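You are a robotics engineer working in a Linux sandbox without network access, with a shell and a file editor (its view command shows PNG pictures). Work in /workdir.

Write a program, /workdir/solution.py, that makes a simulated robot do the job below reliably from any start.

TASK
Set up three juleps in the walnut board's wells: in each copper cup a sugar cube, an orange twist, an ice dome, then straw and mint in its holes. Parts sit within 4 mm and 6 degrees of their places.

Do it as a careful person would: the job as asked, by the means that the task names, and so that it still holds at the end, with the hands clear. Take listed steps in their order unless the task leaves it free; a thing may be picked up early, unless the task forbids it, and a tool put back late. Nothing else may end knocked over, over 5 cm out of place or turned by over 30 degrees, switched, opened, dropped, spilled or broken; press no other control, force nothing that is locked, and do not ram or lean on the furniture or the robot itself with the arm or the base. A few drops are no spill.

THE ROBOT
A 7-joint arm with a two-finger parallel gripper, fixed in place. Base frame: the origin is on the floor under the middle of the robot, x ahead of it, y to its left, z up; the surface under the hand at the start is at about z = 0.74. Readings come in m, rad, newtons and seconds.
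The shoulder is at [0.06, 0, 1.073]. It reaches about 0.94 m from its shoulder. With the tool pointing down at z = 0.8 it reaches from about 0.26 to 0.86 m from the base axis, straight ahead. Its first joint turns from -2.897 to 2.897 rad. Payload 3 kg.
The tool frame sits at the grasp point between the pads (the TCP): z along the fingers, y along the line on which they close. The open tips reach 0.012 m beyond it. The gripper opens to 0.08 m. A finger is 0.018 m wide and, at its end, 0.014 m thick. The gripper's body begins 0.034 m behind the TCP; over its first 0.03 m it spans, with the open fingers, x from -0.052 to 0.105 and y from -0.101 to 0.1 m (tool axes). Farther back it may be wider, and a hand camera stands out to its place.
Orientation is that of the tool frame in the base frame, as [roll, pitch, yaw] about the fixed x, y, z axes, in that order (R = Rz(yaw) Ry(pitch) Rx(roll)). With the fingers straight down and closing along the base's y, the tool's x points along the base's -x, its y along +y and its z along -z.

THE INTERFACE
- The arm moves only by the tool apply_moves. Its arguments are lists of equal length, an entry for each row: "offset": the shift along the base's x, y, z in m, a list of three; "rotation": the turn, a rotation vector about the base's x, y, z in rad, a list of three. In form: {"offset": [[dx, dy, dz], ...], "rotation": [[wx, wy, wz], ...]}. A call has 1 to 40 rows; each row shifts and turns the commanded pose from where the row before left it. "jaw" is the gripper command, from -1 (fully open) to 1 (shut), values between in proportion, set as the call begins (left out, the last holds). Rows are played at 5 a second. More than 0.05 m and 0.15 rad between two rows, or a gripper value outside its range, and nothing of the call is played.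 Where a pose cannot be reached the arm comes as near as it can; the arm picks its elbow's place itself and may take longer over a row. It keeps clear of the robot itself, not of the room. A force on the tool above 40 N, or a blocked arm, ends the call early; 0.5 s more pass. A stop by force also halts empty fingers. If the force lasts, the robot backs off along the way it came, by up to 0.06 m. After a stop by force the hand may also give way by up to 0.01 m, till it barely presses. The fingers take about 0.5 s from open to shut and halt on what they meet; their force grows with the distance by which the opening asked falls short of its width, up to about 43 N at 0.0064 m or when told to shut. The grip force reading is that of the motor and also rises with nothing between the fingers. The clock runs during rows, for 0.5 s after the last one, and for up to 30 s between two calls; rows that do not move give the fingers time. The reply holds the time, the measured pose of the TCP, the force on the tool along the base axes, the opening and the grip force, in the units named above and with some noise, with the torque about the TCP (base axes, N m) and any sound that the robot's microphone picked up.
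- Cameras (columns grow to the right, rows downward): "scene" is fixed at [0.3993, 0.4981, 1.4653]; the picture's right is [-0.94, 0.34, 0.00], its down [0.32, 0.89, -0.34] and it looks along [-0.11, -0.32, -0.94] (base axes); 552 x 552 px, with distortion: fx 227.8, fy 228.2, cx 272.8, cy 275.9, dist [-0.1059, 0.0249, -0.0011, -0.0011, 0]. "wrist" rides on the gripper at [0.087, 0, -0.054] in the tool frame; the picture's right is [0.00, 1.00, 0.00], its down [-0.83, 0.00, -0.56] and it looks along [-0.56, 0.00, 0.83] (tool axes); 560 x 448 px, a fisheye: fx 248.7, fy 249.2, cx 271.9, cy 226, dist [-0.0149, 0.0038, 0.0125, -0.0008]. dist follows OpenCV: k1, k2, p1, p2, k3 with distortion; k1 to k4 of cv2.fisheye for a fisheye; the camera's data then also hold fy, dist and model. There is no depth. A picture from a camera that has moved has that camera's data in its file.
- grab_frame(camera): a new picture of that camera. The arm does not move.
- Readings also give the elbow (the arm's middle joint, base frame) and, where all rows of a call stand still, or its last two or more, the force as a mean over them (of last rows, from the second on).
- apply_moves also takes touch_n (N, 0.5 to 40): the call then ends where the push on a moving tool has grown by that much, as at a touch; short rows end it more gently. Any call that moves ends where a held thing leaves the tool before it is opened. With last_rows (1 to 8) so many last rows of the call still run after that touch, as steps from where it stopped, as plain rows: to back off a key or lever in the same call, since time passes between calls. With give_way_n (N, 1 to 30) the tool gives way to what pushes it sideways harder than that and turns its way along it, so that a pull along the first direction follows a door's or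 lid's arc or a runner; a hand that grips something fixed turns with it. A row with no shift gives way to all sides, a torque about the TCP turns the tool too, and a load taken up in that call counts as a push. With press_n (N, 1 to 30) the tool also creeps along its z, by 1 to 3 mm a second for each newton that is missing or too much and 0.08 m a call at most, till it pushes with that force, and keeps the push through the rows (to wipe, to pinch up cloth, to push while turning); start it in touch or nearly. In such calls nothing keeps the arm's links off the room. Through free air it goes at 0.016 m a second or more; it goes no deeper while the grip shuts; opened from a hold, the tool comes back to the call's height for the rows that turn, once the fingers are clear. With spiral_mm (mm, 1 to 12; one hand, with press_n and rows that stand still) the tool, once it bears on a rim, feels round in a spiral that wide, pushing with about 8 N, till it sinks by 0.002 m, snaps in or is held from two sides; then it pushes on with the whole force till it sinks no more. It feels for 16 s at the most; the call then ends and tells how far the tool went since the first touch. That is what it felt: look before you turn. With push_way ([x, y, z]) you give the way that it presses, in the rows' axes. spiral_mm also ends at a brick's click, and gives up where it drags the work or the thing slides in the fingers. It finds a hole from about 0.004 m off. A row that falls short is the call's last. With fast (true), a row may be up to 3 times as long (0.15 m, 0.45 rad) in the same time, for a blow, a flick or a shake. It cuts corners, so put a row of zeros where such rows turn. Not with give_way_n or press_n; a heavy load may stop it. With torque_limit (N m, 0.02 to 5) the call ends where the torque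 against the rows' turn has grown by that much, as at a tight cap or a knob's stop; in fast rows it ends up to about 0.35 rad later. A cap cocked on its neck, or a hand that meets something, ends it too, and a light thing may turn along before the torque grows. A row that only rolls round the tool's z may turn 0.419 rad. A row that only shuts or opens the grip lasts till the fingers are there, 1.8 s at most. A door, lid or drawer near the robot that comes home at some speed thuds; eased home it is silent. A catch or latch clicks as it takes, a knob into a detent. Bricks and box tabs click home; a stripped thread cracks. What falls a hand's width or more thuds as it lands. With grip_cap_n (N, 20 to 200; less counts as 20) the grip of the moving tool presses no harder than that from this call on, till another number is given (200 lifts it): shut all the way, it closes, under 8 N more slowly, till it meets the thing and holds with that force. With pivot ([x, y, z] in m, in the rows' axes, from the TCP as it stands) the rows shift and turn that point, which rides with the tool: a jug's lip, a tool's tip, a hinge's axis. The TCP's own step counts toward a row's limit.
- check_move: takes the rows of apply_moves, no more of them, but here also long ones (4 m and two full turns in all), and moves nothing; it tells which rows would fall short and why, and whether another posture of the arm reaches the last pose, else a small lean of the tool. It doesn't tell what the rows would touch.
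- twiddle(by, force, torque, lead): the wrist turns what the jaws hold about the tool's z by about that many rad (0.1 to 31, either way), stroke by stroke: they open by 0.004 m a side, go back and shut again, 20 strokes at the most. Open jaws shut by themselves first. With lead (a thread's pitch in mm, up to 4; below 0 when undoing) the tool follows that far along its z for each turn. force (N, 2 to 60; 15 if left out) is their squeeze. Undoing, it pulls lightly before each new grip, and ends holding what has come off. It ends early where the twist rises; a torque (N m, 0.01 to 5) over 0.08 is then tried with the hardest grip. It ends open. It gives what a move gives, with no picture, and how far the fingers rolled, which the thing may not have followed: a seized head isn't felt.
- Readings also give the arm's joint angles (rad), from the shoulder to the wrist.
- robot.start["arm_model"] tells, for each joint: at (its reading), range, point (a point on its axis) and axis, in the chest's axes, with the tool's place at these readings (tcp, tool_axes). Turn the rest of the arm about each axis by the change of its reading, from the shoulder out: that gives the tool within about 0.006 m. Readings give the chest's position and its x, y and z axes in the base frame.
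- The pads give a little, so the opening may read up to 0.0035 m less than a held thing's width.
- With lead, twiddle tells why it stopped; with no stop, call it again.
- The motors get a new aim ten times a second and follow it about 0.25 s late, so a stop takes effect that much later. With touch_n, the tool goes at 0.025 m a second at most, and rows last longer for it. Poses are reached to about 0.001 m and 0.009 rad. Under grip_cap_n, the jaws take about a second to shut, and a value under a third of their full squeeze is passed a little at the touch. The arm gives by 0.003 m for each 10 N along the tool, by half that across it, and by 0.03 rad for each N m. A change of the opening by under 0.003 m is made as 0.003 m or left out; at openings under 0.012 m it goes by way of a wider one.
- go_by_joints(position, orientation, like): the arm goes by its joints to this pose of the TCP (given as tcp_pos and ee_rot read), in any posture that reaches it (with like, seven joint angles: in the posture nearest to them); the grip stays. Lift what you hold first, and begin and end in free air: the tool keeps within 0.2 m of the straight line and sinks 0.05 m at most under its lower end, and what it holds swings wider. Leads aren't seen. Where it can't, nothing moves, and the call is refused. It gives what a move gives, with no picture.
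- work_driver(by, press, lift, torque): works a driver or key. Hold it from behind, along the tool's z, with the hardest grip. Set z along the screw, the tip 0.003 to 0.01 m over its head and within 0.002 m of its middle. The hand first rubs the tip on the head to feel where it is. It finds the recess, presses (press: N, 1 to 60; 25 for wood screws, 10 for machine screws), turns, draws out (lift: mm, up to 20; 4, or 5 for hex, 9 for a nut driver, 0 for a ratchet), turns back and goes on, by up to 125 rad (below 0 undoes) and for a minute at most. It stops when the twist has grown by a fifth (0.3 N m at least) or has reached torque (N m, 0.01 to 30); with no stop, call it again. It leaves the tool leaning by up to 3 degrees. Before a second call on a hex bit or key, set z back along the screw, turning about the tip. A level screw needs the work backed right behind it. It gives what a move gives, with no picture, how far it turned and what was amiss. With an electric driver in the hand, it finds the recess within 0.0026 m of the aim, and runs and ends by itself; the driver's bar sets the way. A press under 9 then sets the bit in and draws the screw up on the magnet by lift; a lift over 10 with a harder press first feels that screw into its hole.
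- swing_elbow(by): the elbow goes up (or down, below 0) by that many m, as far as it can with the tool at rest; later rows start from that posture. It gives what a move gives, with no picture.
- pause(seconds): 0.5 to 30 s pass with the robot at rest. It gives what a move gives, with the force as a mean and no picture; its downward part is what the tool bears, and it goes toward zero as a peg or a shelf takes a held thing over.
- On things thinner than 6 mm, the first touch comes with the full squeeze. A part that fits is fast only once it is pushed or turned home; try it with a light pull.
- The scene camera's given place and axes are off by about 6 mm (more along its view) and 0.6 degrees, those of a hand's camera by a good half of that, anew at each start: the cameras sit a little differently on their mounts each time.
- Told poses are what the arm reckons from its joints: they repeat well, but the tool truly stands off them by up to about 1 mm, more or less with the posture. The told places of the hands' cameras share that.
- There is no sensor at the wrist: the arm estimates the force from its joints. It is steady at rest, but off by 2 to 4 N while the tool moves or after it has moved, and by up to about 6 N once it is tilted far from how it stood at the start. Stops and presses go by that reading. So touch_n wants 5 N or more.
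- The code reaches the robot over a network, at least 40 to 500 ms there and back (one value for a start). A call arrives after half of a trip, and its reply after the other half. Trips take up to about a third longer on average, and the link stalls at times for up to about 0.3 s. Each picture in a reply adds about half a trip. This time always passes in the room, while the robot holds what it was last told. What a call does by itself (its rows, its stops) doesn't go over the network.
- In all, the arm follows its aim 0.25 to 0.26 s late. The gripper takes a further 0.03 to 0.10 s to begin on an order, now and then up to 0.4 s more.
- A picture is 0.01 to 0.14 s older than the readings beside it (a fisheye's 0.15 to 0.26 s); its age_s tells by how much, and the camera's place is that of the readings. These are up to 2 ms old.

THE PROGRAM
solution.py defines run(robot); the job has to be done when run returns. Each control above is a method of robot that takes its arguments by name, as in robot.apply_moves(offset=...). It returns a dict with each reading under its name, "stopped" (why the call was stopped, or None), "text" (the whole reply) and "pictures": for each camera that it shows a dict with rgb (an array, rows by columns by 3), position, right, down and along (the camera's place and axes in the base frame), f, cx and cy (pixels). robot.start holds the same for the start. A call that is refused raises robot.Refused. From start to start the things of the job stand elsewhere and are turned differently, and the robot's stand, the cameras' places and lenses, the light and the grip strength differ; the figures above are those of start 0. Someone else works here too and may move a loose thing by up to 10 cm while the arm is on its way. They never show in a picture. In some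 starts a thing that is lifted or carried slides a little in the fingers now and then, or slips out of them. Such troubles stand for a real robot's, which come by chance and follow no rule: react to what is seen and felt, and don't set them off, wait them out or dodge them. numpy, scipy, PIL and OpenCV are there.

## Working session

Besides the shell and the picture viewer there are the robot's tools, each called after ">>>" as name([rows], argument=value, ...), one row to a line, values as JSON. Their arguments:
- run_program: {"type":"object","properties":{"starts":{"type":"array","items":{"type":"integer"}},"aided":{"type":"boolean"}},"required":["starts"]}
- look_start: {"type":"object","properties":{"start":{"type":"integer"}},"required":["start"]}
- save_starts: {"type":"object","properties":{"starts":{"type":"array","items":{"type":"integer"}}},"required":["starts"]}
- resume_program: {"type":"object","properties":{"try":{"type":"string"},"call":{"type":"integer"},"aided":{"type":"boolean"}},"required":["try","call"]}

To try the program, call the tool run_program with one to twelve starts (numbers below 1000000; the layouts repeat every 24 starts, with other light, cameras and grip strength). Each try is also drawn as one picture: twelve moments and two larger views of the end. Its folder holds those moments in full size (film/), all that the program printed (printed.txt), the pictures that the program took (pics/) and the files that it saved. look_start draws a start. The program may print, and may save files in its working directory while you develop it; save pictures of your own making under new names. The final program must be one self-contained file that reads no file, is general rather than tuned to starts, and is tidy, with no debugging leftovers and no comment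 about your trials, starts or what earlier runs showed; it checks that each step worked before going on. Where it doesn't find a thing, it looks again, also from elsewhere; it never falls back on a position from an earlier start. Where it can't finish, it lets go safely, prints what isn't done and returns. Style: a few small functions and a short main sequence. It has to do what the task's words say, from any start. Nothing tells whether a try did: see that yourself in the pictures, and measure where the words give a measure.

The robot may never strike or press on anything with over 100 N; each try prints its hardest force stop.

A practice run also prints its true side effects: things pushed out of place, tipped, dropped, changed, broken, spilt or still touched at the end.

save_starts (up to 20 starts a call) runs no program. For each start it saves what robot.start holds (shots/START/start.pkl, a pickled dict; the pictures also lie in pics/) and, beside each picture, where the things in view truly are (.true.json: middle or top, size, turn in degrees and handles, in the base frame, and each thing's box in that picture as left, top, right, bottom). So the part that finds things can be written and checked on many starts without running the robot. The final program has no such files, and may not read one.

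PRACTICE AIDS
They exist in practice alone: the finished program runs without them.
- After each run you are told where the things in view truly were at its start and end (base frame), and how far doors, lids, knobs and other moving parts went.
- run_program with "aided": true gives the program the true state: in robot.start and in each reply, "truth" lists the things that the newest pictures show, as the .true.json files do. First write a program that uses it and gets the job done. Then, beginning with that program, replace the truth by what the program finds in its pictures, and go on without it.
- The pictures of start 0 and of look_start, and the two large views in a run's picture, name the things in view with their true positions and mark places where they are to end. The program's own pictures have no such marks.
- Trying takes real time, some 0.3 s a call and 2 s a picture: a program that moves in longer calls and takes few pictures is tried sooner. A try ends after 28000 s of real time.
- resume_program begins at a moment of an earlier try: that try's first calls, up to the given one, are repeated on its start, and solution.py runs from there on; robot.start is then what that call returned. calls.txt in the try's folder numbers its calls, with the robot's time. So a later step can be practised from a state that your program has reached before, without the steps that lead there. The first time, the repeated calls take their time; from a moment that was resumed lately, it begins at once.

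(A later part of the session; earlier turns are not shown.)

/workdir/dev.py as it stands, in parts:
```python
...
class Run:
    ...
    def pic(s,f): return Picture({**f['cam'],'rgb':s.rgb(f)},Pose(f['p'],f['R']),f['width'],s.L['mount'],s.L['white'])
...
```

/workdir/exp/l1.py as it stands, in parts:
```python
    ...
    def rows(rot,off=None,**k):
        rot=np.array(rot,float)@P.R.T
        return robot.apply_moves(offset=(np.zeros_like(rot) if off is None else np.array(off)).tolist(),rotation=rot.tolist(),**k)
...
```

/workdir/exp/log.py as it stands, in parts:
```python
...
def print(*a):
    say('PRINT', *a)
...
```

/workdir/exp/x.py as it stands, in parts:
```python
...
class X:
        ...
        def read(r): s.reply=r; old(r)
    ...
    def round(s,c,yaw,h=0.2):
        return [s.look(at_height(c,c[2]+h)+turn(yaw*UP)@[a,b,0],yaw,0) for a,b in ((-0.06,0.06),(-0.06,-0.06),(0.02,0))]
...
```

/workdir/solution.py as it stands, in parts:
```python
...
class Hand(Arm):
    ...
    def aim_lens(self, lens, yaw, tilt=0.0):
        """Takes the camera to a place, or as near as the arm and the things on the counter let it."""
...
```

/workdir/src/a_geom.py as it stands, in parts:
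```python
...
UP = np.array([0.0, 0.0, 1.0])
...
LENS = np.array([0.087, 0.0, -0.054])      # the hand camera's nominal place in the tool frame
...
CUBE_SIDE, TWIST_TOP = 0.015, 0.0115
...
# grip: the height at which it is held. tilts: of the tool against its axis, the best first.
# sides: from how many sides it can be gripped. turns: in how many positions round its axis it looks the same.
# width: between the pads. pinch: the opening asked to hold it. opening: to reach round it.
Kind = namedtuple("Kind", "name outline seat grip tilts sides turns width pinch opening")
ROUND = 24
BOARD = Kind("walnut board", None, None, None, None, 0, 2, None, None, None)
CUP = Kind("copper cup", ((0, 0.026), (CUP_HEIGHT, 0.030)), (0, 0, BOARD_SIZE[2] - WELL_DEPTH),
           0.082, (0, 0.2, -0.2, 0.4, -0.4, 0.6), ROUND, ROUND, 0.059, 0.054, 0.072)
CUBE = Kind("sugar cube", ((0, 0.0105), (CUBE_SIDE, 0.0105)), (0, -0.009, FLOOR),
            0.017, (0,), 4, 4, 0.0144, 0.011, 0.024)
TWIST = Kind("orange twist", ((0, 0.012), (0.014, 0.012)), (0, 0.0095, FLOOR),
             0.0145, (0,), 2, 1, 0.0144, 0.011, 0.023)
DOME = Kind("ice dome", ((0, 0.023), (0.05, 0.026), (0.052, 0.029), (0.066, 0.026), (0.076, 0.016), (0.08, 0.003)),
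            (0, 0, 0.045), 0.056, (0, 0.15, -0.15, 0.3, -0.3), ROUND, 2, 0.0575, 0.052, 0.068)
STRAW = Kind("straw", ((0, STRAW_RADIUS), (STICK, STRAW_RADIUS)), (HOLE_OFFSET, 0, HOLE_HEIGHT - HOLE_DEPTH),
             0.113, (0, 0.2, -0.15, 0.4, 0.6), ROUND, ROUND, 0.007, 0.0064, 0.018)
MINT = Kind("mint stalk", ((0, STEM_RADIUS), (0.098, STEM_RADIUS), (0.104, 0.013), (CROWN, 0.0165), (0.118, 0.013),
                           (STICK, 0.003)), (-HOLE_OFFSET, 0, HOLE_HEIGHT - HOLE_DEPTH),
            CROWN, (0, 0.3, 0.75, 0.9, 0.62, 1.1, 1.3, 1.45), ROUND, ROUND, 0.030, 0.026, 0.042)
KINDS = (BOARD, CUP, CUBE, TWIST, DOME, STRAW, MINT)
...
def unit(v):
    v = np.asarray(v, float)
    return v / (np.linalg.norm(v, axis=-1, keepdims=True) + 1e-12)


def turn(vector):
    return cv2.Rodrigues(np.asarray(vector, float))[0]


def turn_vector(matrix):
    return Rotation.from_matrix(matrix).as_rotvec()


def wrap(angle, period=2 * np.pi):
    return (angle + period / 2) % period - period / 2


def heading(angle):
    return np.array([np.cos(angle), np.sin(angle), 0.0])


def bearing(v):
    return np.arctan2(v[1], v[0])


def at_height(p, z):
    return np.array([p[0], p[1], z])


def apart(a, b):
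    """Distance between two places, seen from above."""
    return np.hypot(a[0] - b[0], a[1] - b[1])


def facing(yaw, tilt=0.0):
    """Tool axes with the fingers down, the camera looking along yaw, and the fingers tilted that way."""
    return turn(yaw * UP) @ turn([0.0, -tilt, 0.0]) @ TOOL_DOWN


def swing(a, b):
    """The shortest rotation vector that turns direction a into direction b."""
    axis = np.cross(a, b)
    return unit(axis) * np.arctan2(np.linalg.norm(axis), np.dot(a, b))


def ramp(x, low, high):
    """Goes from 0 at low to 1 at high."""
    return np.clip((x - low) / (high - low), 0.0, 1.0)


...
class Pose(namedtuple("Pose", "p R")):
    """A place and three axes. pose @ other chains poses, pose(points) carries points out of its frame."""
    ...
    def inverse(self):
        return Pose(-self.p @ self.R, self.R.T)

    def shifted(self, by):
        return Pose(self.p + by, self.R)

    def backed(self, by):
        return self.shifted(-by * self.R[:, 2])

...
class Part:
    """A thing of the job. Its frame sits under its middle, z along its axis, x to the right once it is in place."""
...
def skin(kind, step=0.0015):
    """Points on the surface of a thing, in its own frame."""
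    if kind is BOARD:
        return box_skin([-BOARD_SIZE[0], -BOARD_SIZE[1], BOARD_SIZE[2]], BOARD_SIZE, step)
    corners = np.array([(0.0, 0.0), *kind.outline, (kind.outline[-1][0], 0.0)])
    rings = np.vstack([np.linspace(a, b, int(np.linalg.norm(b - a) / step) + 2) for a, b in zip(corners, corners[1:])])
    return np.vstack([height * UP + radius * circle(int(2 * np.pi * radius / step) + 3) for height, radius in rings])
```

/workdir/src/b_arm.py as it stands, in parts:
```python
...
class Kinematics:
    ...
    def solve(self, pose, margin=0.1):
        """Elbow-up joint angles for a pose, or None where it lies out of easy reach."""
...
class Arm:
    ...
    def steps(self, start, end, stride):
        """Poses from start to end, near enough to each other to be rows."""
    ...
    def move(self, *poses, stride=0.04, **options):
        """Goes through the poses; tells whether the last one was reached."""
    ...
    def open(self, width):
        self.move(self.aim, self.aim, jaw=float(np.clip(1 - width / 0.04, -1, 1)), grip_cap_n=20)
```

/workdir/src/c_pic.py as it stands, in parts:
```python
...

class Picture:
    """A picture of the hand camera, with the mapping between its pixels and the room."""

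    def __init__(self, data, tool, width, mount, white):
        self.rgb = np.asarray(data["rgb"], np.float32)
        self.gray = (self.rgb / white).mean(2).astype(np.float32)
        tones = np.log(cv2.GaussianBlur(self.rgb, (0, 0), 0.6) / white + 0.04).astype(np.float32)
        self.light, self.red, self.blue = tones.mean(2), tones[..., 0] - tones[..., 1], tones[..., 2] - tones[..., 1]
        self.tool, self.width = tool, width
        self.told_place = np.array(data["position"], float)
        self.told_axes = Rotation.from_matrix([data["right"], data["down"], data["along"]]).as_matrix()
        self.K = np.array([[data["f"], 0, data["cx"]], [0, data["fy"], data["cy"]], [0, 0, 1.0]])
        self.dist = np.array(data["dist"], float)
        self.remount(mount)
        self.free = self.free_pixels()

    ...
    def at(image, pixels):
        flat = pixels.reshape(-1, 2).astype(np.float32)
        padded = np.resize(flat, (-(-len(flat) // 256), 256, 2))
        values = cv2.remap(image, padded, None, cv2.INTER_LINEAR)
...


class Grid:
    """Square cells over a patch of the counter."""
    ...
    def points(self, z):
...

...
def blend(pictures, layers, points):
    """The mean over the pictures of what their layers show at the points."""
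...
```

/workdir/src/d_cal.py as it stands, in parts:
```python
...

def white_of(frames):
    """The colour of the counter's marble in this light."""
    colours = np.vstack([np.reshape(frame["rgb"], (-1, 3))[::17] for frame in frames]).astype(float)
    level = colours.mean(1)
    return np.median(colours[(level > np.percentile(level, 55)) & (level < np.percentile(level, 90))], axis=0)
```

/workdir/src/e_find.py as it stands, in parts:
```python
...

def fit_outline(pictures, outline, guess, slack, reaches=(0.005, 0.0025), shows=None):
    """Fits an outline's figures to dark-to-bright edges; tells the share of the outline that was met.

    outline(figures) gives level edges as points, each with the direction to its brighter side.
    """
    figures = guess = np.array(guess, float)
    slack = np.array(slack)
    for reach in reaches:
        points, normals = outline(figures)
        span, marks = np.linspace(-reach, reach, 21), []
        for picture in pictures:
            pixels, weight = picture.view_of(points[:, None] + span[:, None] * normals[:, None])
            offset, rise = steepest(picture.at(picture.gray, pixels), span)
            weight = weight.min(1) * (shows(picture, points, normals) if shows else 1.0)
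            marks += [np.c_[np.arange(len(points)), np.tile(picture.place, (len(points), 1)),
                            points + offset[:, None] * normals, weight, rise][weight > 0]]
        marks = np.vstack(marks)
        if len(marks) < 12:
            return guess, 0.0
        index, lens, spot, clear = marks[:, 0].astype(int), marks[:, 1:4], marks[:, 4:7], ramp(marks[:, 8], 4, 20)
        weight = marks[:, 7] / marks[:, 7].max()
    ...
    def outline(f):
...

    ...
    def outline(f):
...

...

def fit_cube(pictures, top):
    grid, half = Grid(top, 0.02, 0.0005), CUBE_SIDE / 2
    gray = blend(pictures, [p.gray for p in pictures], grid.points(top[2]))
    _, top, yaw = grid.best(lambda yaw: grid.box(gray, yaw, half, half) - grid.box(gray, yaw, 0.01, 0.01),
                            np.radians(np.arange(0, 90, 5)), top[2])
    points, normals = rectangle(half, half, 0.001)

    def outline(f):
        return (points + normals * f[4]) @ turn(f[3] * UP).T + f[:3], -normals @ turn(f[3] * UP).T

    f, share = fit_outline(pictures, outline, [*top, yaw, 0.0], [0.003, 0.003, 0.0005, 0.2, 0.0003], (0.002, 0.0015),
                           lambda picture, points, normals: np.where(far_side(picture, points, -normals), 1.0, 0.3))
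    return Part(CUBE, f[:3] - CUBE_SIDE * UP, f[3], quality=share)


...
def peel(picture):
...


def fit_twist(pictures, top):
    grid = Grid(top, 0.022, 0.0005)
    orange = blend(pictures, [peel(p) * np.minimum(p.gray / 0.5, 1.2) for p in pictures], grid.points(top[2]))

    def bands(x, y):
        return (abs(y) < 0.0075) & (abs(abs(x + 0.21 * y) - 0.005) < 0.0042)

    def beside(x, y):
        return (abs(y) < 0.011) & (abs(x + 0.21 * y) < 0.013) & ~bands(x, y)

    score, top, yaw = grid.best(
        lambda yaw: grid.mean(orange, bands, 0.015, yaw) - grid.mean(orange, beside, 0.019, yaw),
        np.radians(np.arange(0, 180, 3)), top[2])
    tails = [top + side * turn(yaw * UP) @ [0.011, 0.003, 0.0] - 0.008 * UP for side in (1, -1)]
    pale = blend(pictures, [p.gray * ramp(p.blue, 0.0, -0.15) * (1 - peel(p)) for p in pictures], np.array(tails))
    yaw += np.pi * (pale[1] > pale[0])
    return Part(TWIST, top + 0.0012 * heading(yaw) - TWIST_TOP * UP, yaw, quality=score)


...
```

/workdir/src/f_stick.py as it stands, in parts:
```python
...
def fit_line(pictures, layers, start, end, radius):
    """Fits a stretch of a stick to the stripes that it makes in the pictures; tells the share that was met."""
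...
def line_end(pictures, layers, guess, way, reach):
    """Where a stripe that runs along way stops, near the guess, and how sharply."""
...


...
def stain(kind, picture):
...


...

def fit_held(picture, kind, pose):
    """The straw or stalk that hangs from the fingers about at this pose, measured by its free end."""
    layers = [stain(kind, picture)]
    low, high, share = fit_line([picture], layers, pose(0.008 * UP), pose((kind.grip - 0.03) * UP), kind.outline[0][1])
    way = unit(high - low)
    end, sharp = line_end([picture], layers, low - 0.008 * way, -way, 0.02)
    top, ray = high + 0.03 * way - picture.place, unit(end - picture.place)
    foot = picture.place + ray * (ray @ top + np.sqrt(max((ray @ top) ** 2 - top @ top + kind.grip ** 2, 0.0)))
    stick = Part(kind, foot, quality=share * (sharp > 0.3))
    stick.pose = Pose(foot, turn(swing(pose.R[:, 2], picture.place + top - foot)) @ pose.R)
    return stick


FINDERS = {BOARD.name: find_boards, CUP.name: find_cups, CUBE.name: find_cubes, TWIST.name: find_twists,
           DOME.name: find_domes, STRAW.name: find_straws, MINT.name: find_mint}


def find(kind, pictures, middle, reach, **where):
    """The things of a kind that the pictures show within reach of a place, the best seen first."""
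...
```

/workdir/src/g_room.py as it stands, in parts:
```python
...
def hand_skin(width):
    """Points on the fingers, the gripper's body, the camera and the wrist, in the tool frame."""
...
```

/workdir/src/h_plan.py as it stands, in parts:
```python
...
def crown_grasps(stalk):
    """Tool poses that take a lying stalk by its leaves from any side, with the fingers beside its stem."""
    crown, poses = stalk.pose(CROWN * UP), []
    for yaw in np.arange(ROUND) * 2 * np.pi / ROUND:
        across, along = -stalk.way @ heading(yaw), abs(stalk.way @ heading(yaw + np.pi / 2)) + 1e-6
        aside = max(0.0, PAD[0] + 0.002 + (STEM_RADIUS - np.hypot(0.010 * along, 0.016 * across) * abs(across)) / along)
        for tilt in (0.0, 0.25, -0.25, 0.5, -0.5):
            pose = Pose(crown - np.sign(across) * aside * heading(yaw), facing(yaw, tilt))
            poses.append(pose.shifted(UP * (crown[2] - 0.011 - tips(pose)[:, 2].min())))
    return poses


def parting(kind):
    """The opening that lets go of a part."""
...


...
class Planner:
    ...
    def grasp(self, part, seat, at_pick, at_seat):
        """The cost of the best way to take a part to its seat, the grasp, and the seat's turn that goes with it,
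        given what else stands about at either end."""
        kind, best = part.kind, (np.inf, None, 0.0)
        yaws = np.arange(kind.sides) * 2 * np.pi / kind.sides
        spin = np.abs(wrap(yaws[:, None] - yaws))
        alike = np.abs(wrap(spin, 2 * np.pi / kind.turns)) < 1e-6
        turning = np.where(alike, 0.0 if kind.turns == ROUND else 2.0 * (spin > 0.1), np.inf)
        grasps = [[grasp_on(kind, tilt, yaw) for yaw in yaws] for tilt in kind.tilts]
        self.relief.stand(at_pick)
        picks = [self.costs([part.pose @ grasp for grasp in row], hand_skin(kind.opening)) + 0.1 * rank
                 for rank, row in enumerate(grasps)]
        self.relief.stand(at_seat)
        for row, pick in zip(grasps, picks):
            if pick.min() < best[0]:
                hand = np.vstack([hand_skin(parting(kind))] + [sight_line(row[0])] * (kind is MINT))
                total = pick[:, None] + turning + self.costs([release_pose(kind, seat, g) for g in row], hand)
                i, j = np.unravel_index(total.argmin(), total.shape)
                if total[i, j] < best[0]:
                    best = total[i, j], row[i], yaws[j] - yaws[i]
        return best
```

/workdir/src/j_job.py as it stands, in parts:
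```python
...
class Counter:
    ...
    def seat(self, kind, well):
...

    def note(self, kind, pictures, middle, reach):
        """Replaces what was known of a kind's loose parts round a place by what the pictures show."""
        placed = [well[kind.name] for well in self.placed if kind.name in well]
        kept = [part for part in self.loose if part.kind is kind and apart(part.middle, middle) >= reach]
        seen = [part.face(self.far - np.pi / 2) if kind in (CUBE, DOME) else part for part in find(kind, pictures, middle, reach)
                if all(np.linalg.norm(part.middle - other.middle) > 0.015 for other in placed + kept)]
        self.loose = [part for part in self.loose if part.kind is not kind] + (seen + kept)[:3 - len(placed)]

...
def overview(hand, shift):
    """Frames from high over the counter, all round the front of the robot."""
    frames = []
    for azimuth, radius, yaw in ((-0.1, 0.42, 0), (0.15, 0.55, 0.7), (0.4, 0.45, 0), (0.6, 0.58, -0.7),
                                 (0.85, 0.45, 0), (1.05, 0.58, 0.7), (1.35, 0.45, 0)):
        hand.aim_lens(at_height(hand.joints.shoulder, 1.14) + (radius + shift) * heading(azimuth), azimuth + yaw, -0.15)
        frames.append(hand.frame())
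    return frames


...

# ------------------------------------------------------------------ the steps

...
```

View /workdir/v/a.png

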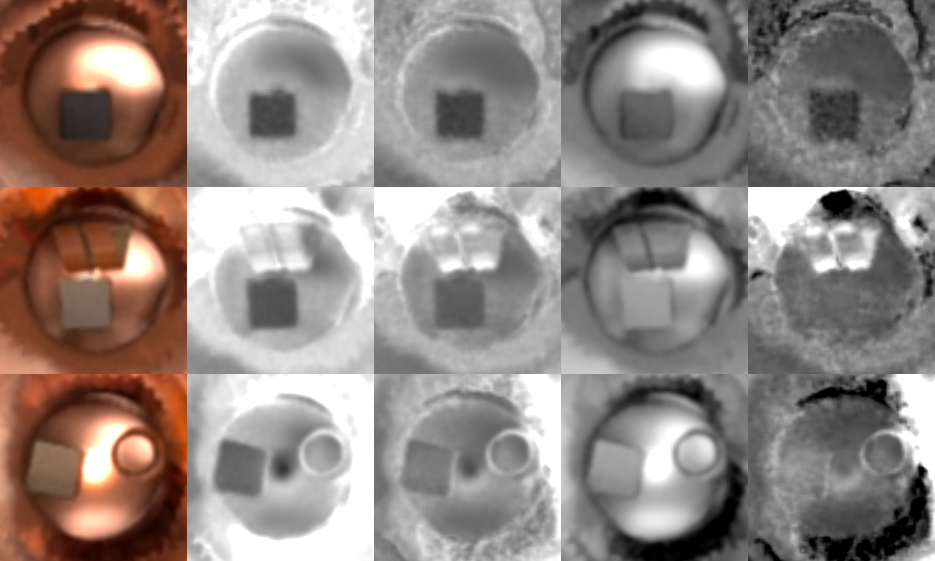

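```bash
cd /workdir && cp -r src old/src_v1 && python3 - <<'EOF'
import re
def sub(f,a,b):
    s=open(f).read(); assert s.count(a)==1,(f,a,s.count(a)); open(f,'w').write(s.replace(a,b))
g='src/a_geom.py'
sub(g,"""# sides: from how many sides it can be gripped. turns: in how many positions round its axis it looks the same.""",
"""# sides: the yaws at which it can be gripped. turns: in how many positions round its axis it looks the same.""")
sub(g,"""ROUND = 24
BOARD = Kind("walnut board", None, None, None, None, 0, 2, None, None, None)""","""ROUND = 24
ALL_ROUND = tuple(np.arange(ROUND) * 2 * np.pi / ROUND)
BOARD = Kind("walnut board", None, None, None, None, None, 2, None, None, None)""")
sub(g,"0.4, -0.4, 0.6), ROUND, ROUND,","0.4, -0.4, 0.6), ALL_ROUND, ROUND,")
sub(g,"0.017, (0,), 4, 4,","0.017, (0,), ALL_ROUND[::6], 4,")
sub(g,"0.0145, (0,), 2, 1,","0.0145, (0,), ALL_ROUND[::12], 1,")
sub(g,"0.3, -0.3), ROUND, 2, 0.0575, 0.052, 0.068)","0.3, -0.3), ALL_ROUND[1::2], 2, 0.056, 0.051, 0.068)")
sub(g,"0.4, 0.6), ROUND, ROUND, 0.007, 0.0064, 0.018)","0.4, 0.6), ALL_ROUND, ROUND, 0.007, 0.0069, 0.018)")
sub(g,"1.3, 1.45), ROUND, ROUND,","1.3, 1.45), ALL_ROUND, ROUND,")
h='src/h_plan.py'
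sub(h,"for yaw in np.arange(ROUND) * 2 * np.pi / ROUND:","for yaw in ALL_ROUND:")
sub(h,"yaws = np.arange(kind.sides) * 2 * np.pi / kind.sides","yaws = np.array(kind.sides)")
c='src/c_pic.py'
sub(c,"""class Picture:""",'''def told_axes(data):
    """A camera's right, down and along, as rows."""
    return Rotation.from_matrix([data["right"], data["down"], data["along"]]).as_matrix()


class Picture:''')
sub(c,"""        self.told_place = np.array(data["position"], float)
        self.told_axes = Rotation.from_matrix([data["right"], data["down"], data["along"]]).as_matrix()
""","""        self.told_place, self.told_axes = np.array(data["position"], float), told_axes(data)
""")
sub('src/d_cal.py',"def white_of(frames):",'''def tool_from_camera(sights):
    """From pairs of the tool's coarse and the camera's fine axes: the turn between them, and the former's bias."""
    mean = Rotation.from_matrix([camera @ tool for tool, camera in sights]).mean().as_matrix()
    gaps = np.ravel([turn_vector(tool @ mean.T @ camera) for tool, camera in sights])
    shares = np.linalg.lstsq(np.vstack([np.c_[tool, np.eye(3)] for tool, _ in sights]), gaps, rcond=0.01)[0]
    return mean @ turn(shares[:3]), turn(shares[3:])


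def white_of(frames):''')
e='src/e_find.py'
sub(e,"reaches=(0.005, 0.0025), shows=None):","reaches=(0.005, 0.0025), shows=None, shade=lambda p: p.gray):")
sub(e,"picture.at(picture.gray, pixels), span)","picture.at(shade(picture), pixels), span)")
sub(e,"""def fit_cube(pictures, top):
    grid, half = Grid(top, 0.02, 0.0005), CUBE_SIDE / 2
    gray = blend(pictures, [p.gray for p in pictures], grid.points(top[2]))""","""def fit_cube(pictures, top, shade=lambda p: p.gray):
    grid, half = Grid(top, 0.02, 0.0005), CUBE_SIDE / 2
    gray = blend(pictures, [shade(p) for p in pictures], grid.points(top[2]))""")
sub(e,"""-normals), 1.0, 0.3))""","""-normals), 1.0, 0.3),
                           shade)""")
s=open(e).read()+'''

def fit_in_cup(kind, pictures, seat):
    """The cube or twist that lies near its seat on a cup's floor, where shade and copper dull its colours."""
    if kind is CUBE:
        return fit_cube(pictures, seat(CUBE_SIDE * UP), lambda p: 0.5 * ramp(p.red, 0.4, 0.0))
    return fit_twist(pictures, seat(TWIST_TOP * UP), lambda p: ramp(-p.blue - 0.5 * p.red, 0.1, 0.28))
'''
open(e,'w').write(s)
sub(e,"""def fit_twist(pictures, top):
    grid = Grid(top, 0.022, 0.0005)
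    orange = blend(pictures, [peel(p) * np.minimum(p.gray / 0.5, 1.2) for p in pictures], grid.points(top[2]))""",
"""def fit_twist(pictures, top, shade=lambda p: peel(p) * np.minimum(p.gray / 0.5, 1.2)):
    grid = Grid(top, 0.022, 0.0005)
    orange = blend(pictures, [shade(p) for p in pictures], grid.points(top[2]))""")
f='src/f_stick.py'
s=open(f).read(); a=s.index('def fit_held'); b=s.index('FINDERS =')
s=s[:a]+'''def fit_held(picture, kind, pose):
    """The straw or stalk that hangs from the fingers about at this pose, measured by its free end."""
    layers, radius = [stain(kind, picture)], kind.outline[0][1]
    length = pose.inverse()(picture.tool.p)[2]
    low, high, share = fit_line([picture], layers, pose(0.008 * UP), pose((length - 0.03) * UP), radius)
    way = unit(high - low)
    end, sharp = line_end([picture], layers, low - 0.008 * way, -way, 0.025)
    lens = picture.place + radius * unit(np.cross(way, np.cross(end - picture.place, way)))
    top, ray = high + 0.03 * way - lens, unit(end - picture.place)
    foot = lens + ray * (ray @ top + np.sqrt(max((ray @ top) ** 2 - top @ top + length ** 2, 0.0)))
    stick = Part(kind, foot, quality=share * (sharp > 0.3))
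    stick.pose = Pose(foot, turn(swing(pose.R[:, 2], lens + top - foot)) @ pose.R)
    return stick


'''+s[b:]
open(f,'w').write(s)
EOF
cat > src/i_hand.py <<'EOF'


# ------------------------------------------------------------------ moving, looking and gripping

class Trouble(Exception):
    """Something that keeps a step from going as planned."""


class Hand(Arm):
    """The arm with its camera and its load. It keeps clear of what its relief holds."""

    def __init__(self, robot):
        super().__init__(robot)
        self.mount, self.white, self.relief = np.zeros(6), None, None
        self.load = self.held = None
        self.sights, self.dice = [], np.random.default_rng(0)

    def shape(self):
        """Points on the hand and its load, in the tool frame."""
        load = [self.held(skin(self.load.kind, 0.004))] if self.load else []
        return np.vstack([hand_skin(self.width)] + load)

    def headroom(self, pose, shape):
        return self.relief.headroom(pose(shape)) if self.relief else 0.0

    def holds(self, kind):
        """A straw is held too lightly for the grip force to tell; the camera checks on that."""
        return abs(self.width - kind.width) < 0.004 and (self.squeeze > 3 or kind is STRAW)

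    def go(self, *poses, **options):
        arrived = self.move(*poses, **options)
        if self.load and not self.holds(self.load.kind):
            raise Trouble(f"a {self.load.kind.name} slipped from the fingers")
        if not arrived:
            raise Trouble("the arm was stopped on its way")

    def within_reach(self, pose):
        """The pose, drawn towards the middle of the arm's range as far as it has to be."""
        way = heading(self.joints.azimuth(pose.p)) * np.sign(0.55 - apart(pose.p, self.joints.shoulder))
        nearer = (pose.shifted(pull * way) for pull in np.arange(0, 0.3, 0.015))
        return next((near for near in nearer if self.joints.solve(near) is not None), pose)

    def travel(self, goal):
        """Goes to a pose, over whatever stands in the way."""
        shape, path = self.shape(), [self.aim] + self.steps(self.aim, goal, 0.015)
        rises = [self.headroom(pose, shape) for pose in path]
        if max(rises) <= 0.001:
            return self.go(goal)
        level = max(pose.p[2] + max(rise, 0.0) for pose, rise in zip(path, rises))
        first, last = (self.within_reach(Pose(at_height(end.p, level), end.R)) for end in (self.aim, goal))
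        self.go(first, first, last, last, goal)

    def frame(self):
        self.go(self.aim, self.aim)
        data = self.robot.grab_frame(camera="wrist")["pictures"]["wrist"]
        self.sights.append((self.pose.R, told_axes(data)))
        return data, self.pose, self.width

    def snap(self):
        """A picture, with the tool's pose as the camera's data tell it, which is finer than the arm's reading."""
        data, pose, width = self.frame()
        tool = Pose(pose.p, told_axes(data).T @ tool_from_camera(self.sights)[0])
        return Picture(data, tool, width, self.mount, self.white)

    def level(self, axes):
        """Rocks the wrist until it comes to rest along these axes, more exactly than it can be told to."""
        goal = Pose(self.aim.p, tool_from_camera(self.sights)[1] @ axes)
        for slack in np.linspace(0.0006, 0.0012, 300):
            if (np.linalg.norm(self.pose.R[:, 2] - goal.R[:, 2]) < slack + 0.0004
                    and np.linalg.norm(self.snap().tool.R[:, 2] - axes[:, 2]) < slack):
                return
            self.go(Pose(goal.p, turn(self.dice.uniform(-0.04, 0.04, 3)) @ goal.R), goal)

    def viewpoint(self, lens, yaw, tilt):
        """The pose that takes the camera to a place, or as near as the arm and the things on the counter let it."""
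        azimuth, shape = self.joints.azimuth(lens), self.shape()
        yaw = azimuth + np.clip(0.8 + wrap(yaw - azimuth - 0.8), -1.85, 3.45)
        way = heading(azimuth) * np.sign(0.55 - apart(lens, self.joints.shoulder))
        for pull, lean in product(np.arange(0, 0.3, 0.02), (0.0, 0.15, 0.3)):
            R = turn(lean * np.cross(UP, way)) @ facing(yaw, tilt)
            pose = Pose(lens + pull * way - R @ LENS, R)
            pose = pose.shifted(UP * max(self.headroom(pose, shape), 0.0))
            if self.joints.solve(pose) is not None:
                return pose
        return self.aim

    def look(self, lens, yaw, tilt=0.0):
        self.travel(self.viewpoint(lens, yaw, tilt))
        return self.snap()

    def look_round(self, spot, yaw, height=0.16, spread=0.3):
        """Three pictures of a spot from above, facing along yaw unless another way gets nearer."""
        best = (np.inf, [])
        for aside in (0.0, 0.5 * np.pi, -0.5 * np.pi, np.pi):
            lenses = spot + height * (UP + spread * np.array([[-1.1, 1, 0], [-1.1, -1, 0], [0.4, 0, 0]])
                                      @ turn((yaw + aside) * UP).T)
            poses = [self.viewpoint(lens, yaw + aside, -0.15) for lens in lenses]
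            miss = sum(2 * apart(pose(LENS), lens) + 0.5 * (pose(LENS) - lens)[2] for pose, lens in zip(poses, lenses))
            best = min(best, (miss + 0.01 * abs(aside), poses), key=lambda option: option[0])
            if best[0] < 0.03:
                break
        pictures = []
        for pose in best[1]:
            self.travel(pose)
            pictures.append(self.snap())
        return pictures

    def pinch_lightly(self, kind):
        """The jaws stop only roughly where asked, so they close to a straw's own width until they happen to bite."""
        for spare in np.linspace(0.0004, 0.0, 25):
            self.open(kind.pinch + spare)
            self.go(self.aim, self.aim, self.aim)
            if self.squeeze > 1.5:
                return True
            self.open(kind.opening - 0.003)
        return False

    def grip(self, part, grasp):
        """Closes on a part and works out how it sits between the pads."""
        if part.kind is STRAW:
            caught = self.pinch_lightly(STRAW)
        else:
            self.open(part.kind.pinch)
            self.go(self.aim)
            caught = self.holds(part.kind)
        if not caught:
            raise Trouble(f"the fingers missed a {part.kind.name}")
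        off = self.snap().tool.inverse() @ part.pose @ grasp
        self.load = part
        self.held = Pose(off.p * [1, 0, 1], turn(turn_vector(off.R) * [0, 1, 0])) @ grasp.inverse()

    def release(self):
        """Lets go, and draws the fingers back."""
        part, self.load = self.load, None
        part.pose = self.pose @ self.held
        self.open(parting(part.kind))
        self.go(self.aim, self.aim.backed(0.04), stride=0.015)
EOF
python3 - <<'EOF'
s=open('/workdir/src/j_job.py').read()
a=s.index('# ------------------------------------------------------------------ the steps')
s=s[:a].rstrip()+'\n'
s=s.replace("hand.aim_lens(at_height(hand.joints.shoulder, 1.14) + (radius + shift) * heading(azimuth), azimuth + yaw, -0.15)",
"lens = at_height(hand.joints.shoulder, 1.14) + (radius + shift) * heading(azimuth)\n        hand.travel(hand.viewpoint(lens, azimuth + yaw, -0.15))")
s=s.replace("if kind in (CUBE, DOME) else part for part in find(kind, pictures, middle, reach)\n                if all","if kind in (CUBE, DOME) else part\n                for part in find(kind, pictures, middle, reach)\n                if all")
open('/workdir/src/j_count.py','w').write(s)
import os; os.remove('/workdir/src/j_job.py')
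EOF
cat > t16.py <<'EOF'
from dev import *
r=Run('028_start48')
for e in r.L['events']:
    kind={k.name:k for k in KINDS}[e[2]]
    if kind in (CUBE,TWIST):
        P=[r.pic(f) for f in r.F[e[1]-3:e[1]]]; seat=Pose(*e[4]); q=fit_in_cup(kind,P,seat); t=e[5]
        print(e[2],seat.inverse()(q.foot)*1e3,'%.0f q %.2f'%(np.degrees(wrap(q.yaw-bearing(seat.R[:,0]),2*np.pi/kind.turns)),q.quality),'true',seat.inverse()(t['centre'])*1e3,t['tilt'],round(t['yaw']-np.degrees(bearing(seat.R[:,0]))))
for f in r.F:
    if f['load'] in ('straw','mint stalk') and f['tag']=='put':
        kind={k.name:k for k in KINDS}[f['load']]; p=r.pic(f); pose=p.tool@Pose(*f['held']); q=fit_held(p,kind,pose)
        print(f['call'],f['load'],(q.foot-pose.p)@p.tool.R*1e3,'%.2f'%q.quality)
S=[(f['R'],told_axes(f['cam'])) for f in r.F]; M,B=tool_from_camera(S); print(turn_vector(B)*1e3,np.std([turn_vector(B@c.T@M@t.T) for t,c in S],0)*1e3)
M2,B=tool_from_camera(S[:38]); print(turn_vector(B)*1e3,turn_vector(M.T@M2)*1e3)
EOF
python3 t16.py
```

```text
sugar cube [-9.64 11.27  0.  ] 4 q 0.79 true [-10.26  12.66  13.23] 138 74
sugar cube [-0.04 17.99  0.09] -35 q 0.67 true [-0.65 18.94  7.53] 0 0
sugar cube [-2.39  2.58 -0.07] 2 q 0.94 true [-2.84  1.77  7.25] 0 0
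orange twist [31.29  1.53  0.  ] 82 q 0.33 true [12.37 -5.59 12.23] 90 -6
orange twist [-4.09  1.25  0.  ] -98 q 0.42 true [-2.77  1.13 22.53] 60 192
orange twist [-19.18  12.82   0.  ] 124 q 0.40 true [-0.2   0.27  7.25] 0 4
885 straw [ 1.88 -0.16 -0.02] 0.99
888 straw [ 0.66 -0.18 -0.01] 1.00
897 straw [-2.93 -0.04  0.09] 0.98
936 mint stalk [-0.57 -0.37  1.1 ] 1.00
940 mint stalk [-1.41 -0.36  2.69] 1.00
949 mint stalk [-27.81  -2.81  34.72] 0.00
1159 straw [-1.78 -0.01 -0.02] 0.99
[-1.46 -1.11 -0.08] [0.6  0.58 0.62]
[-1.62 -1.07  0.37] [-0.34 -0.36  0.17]
```

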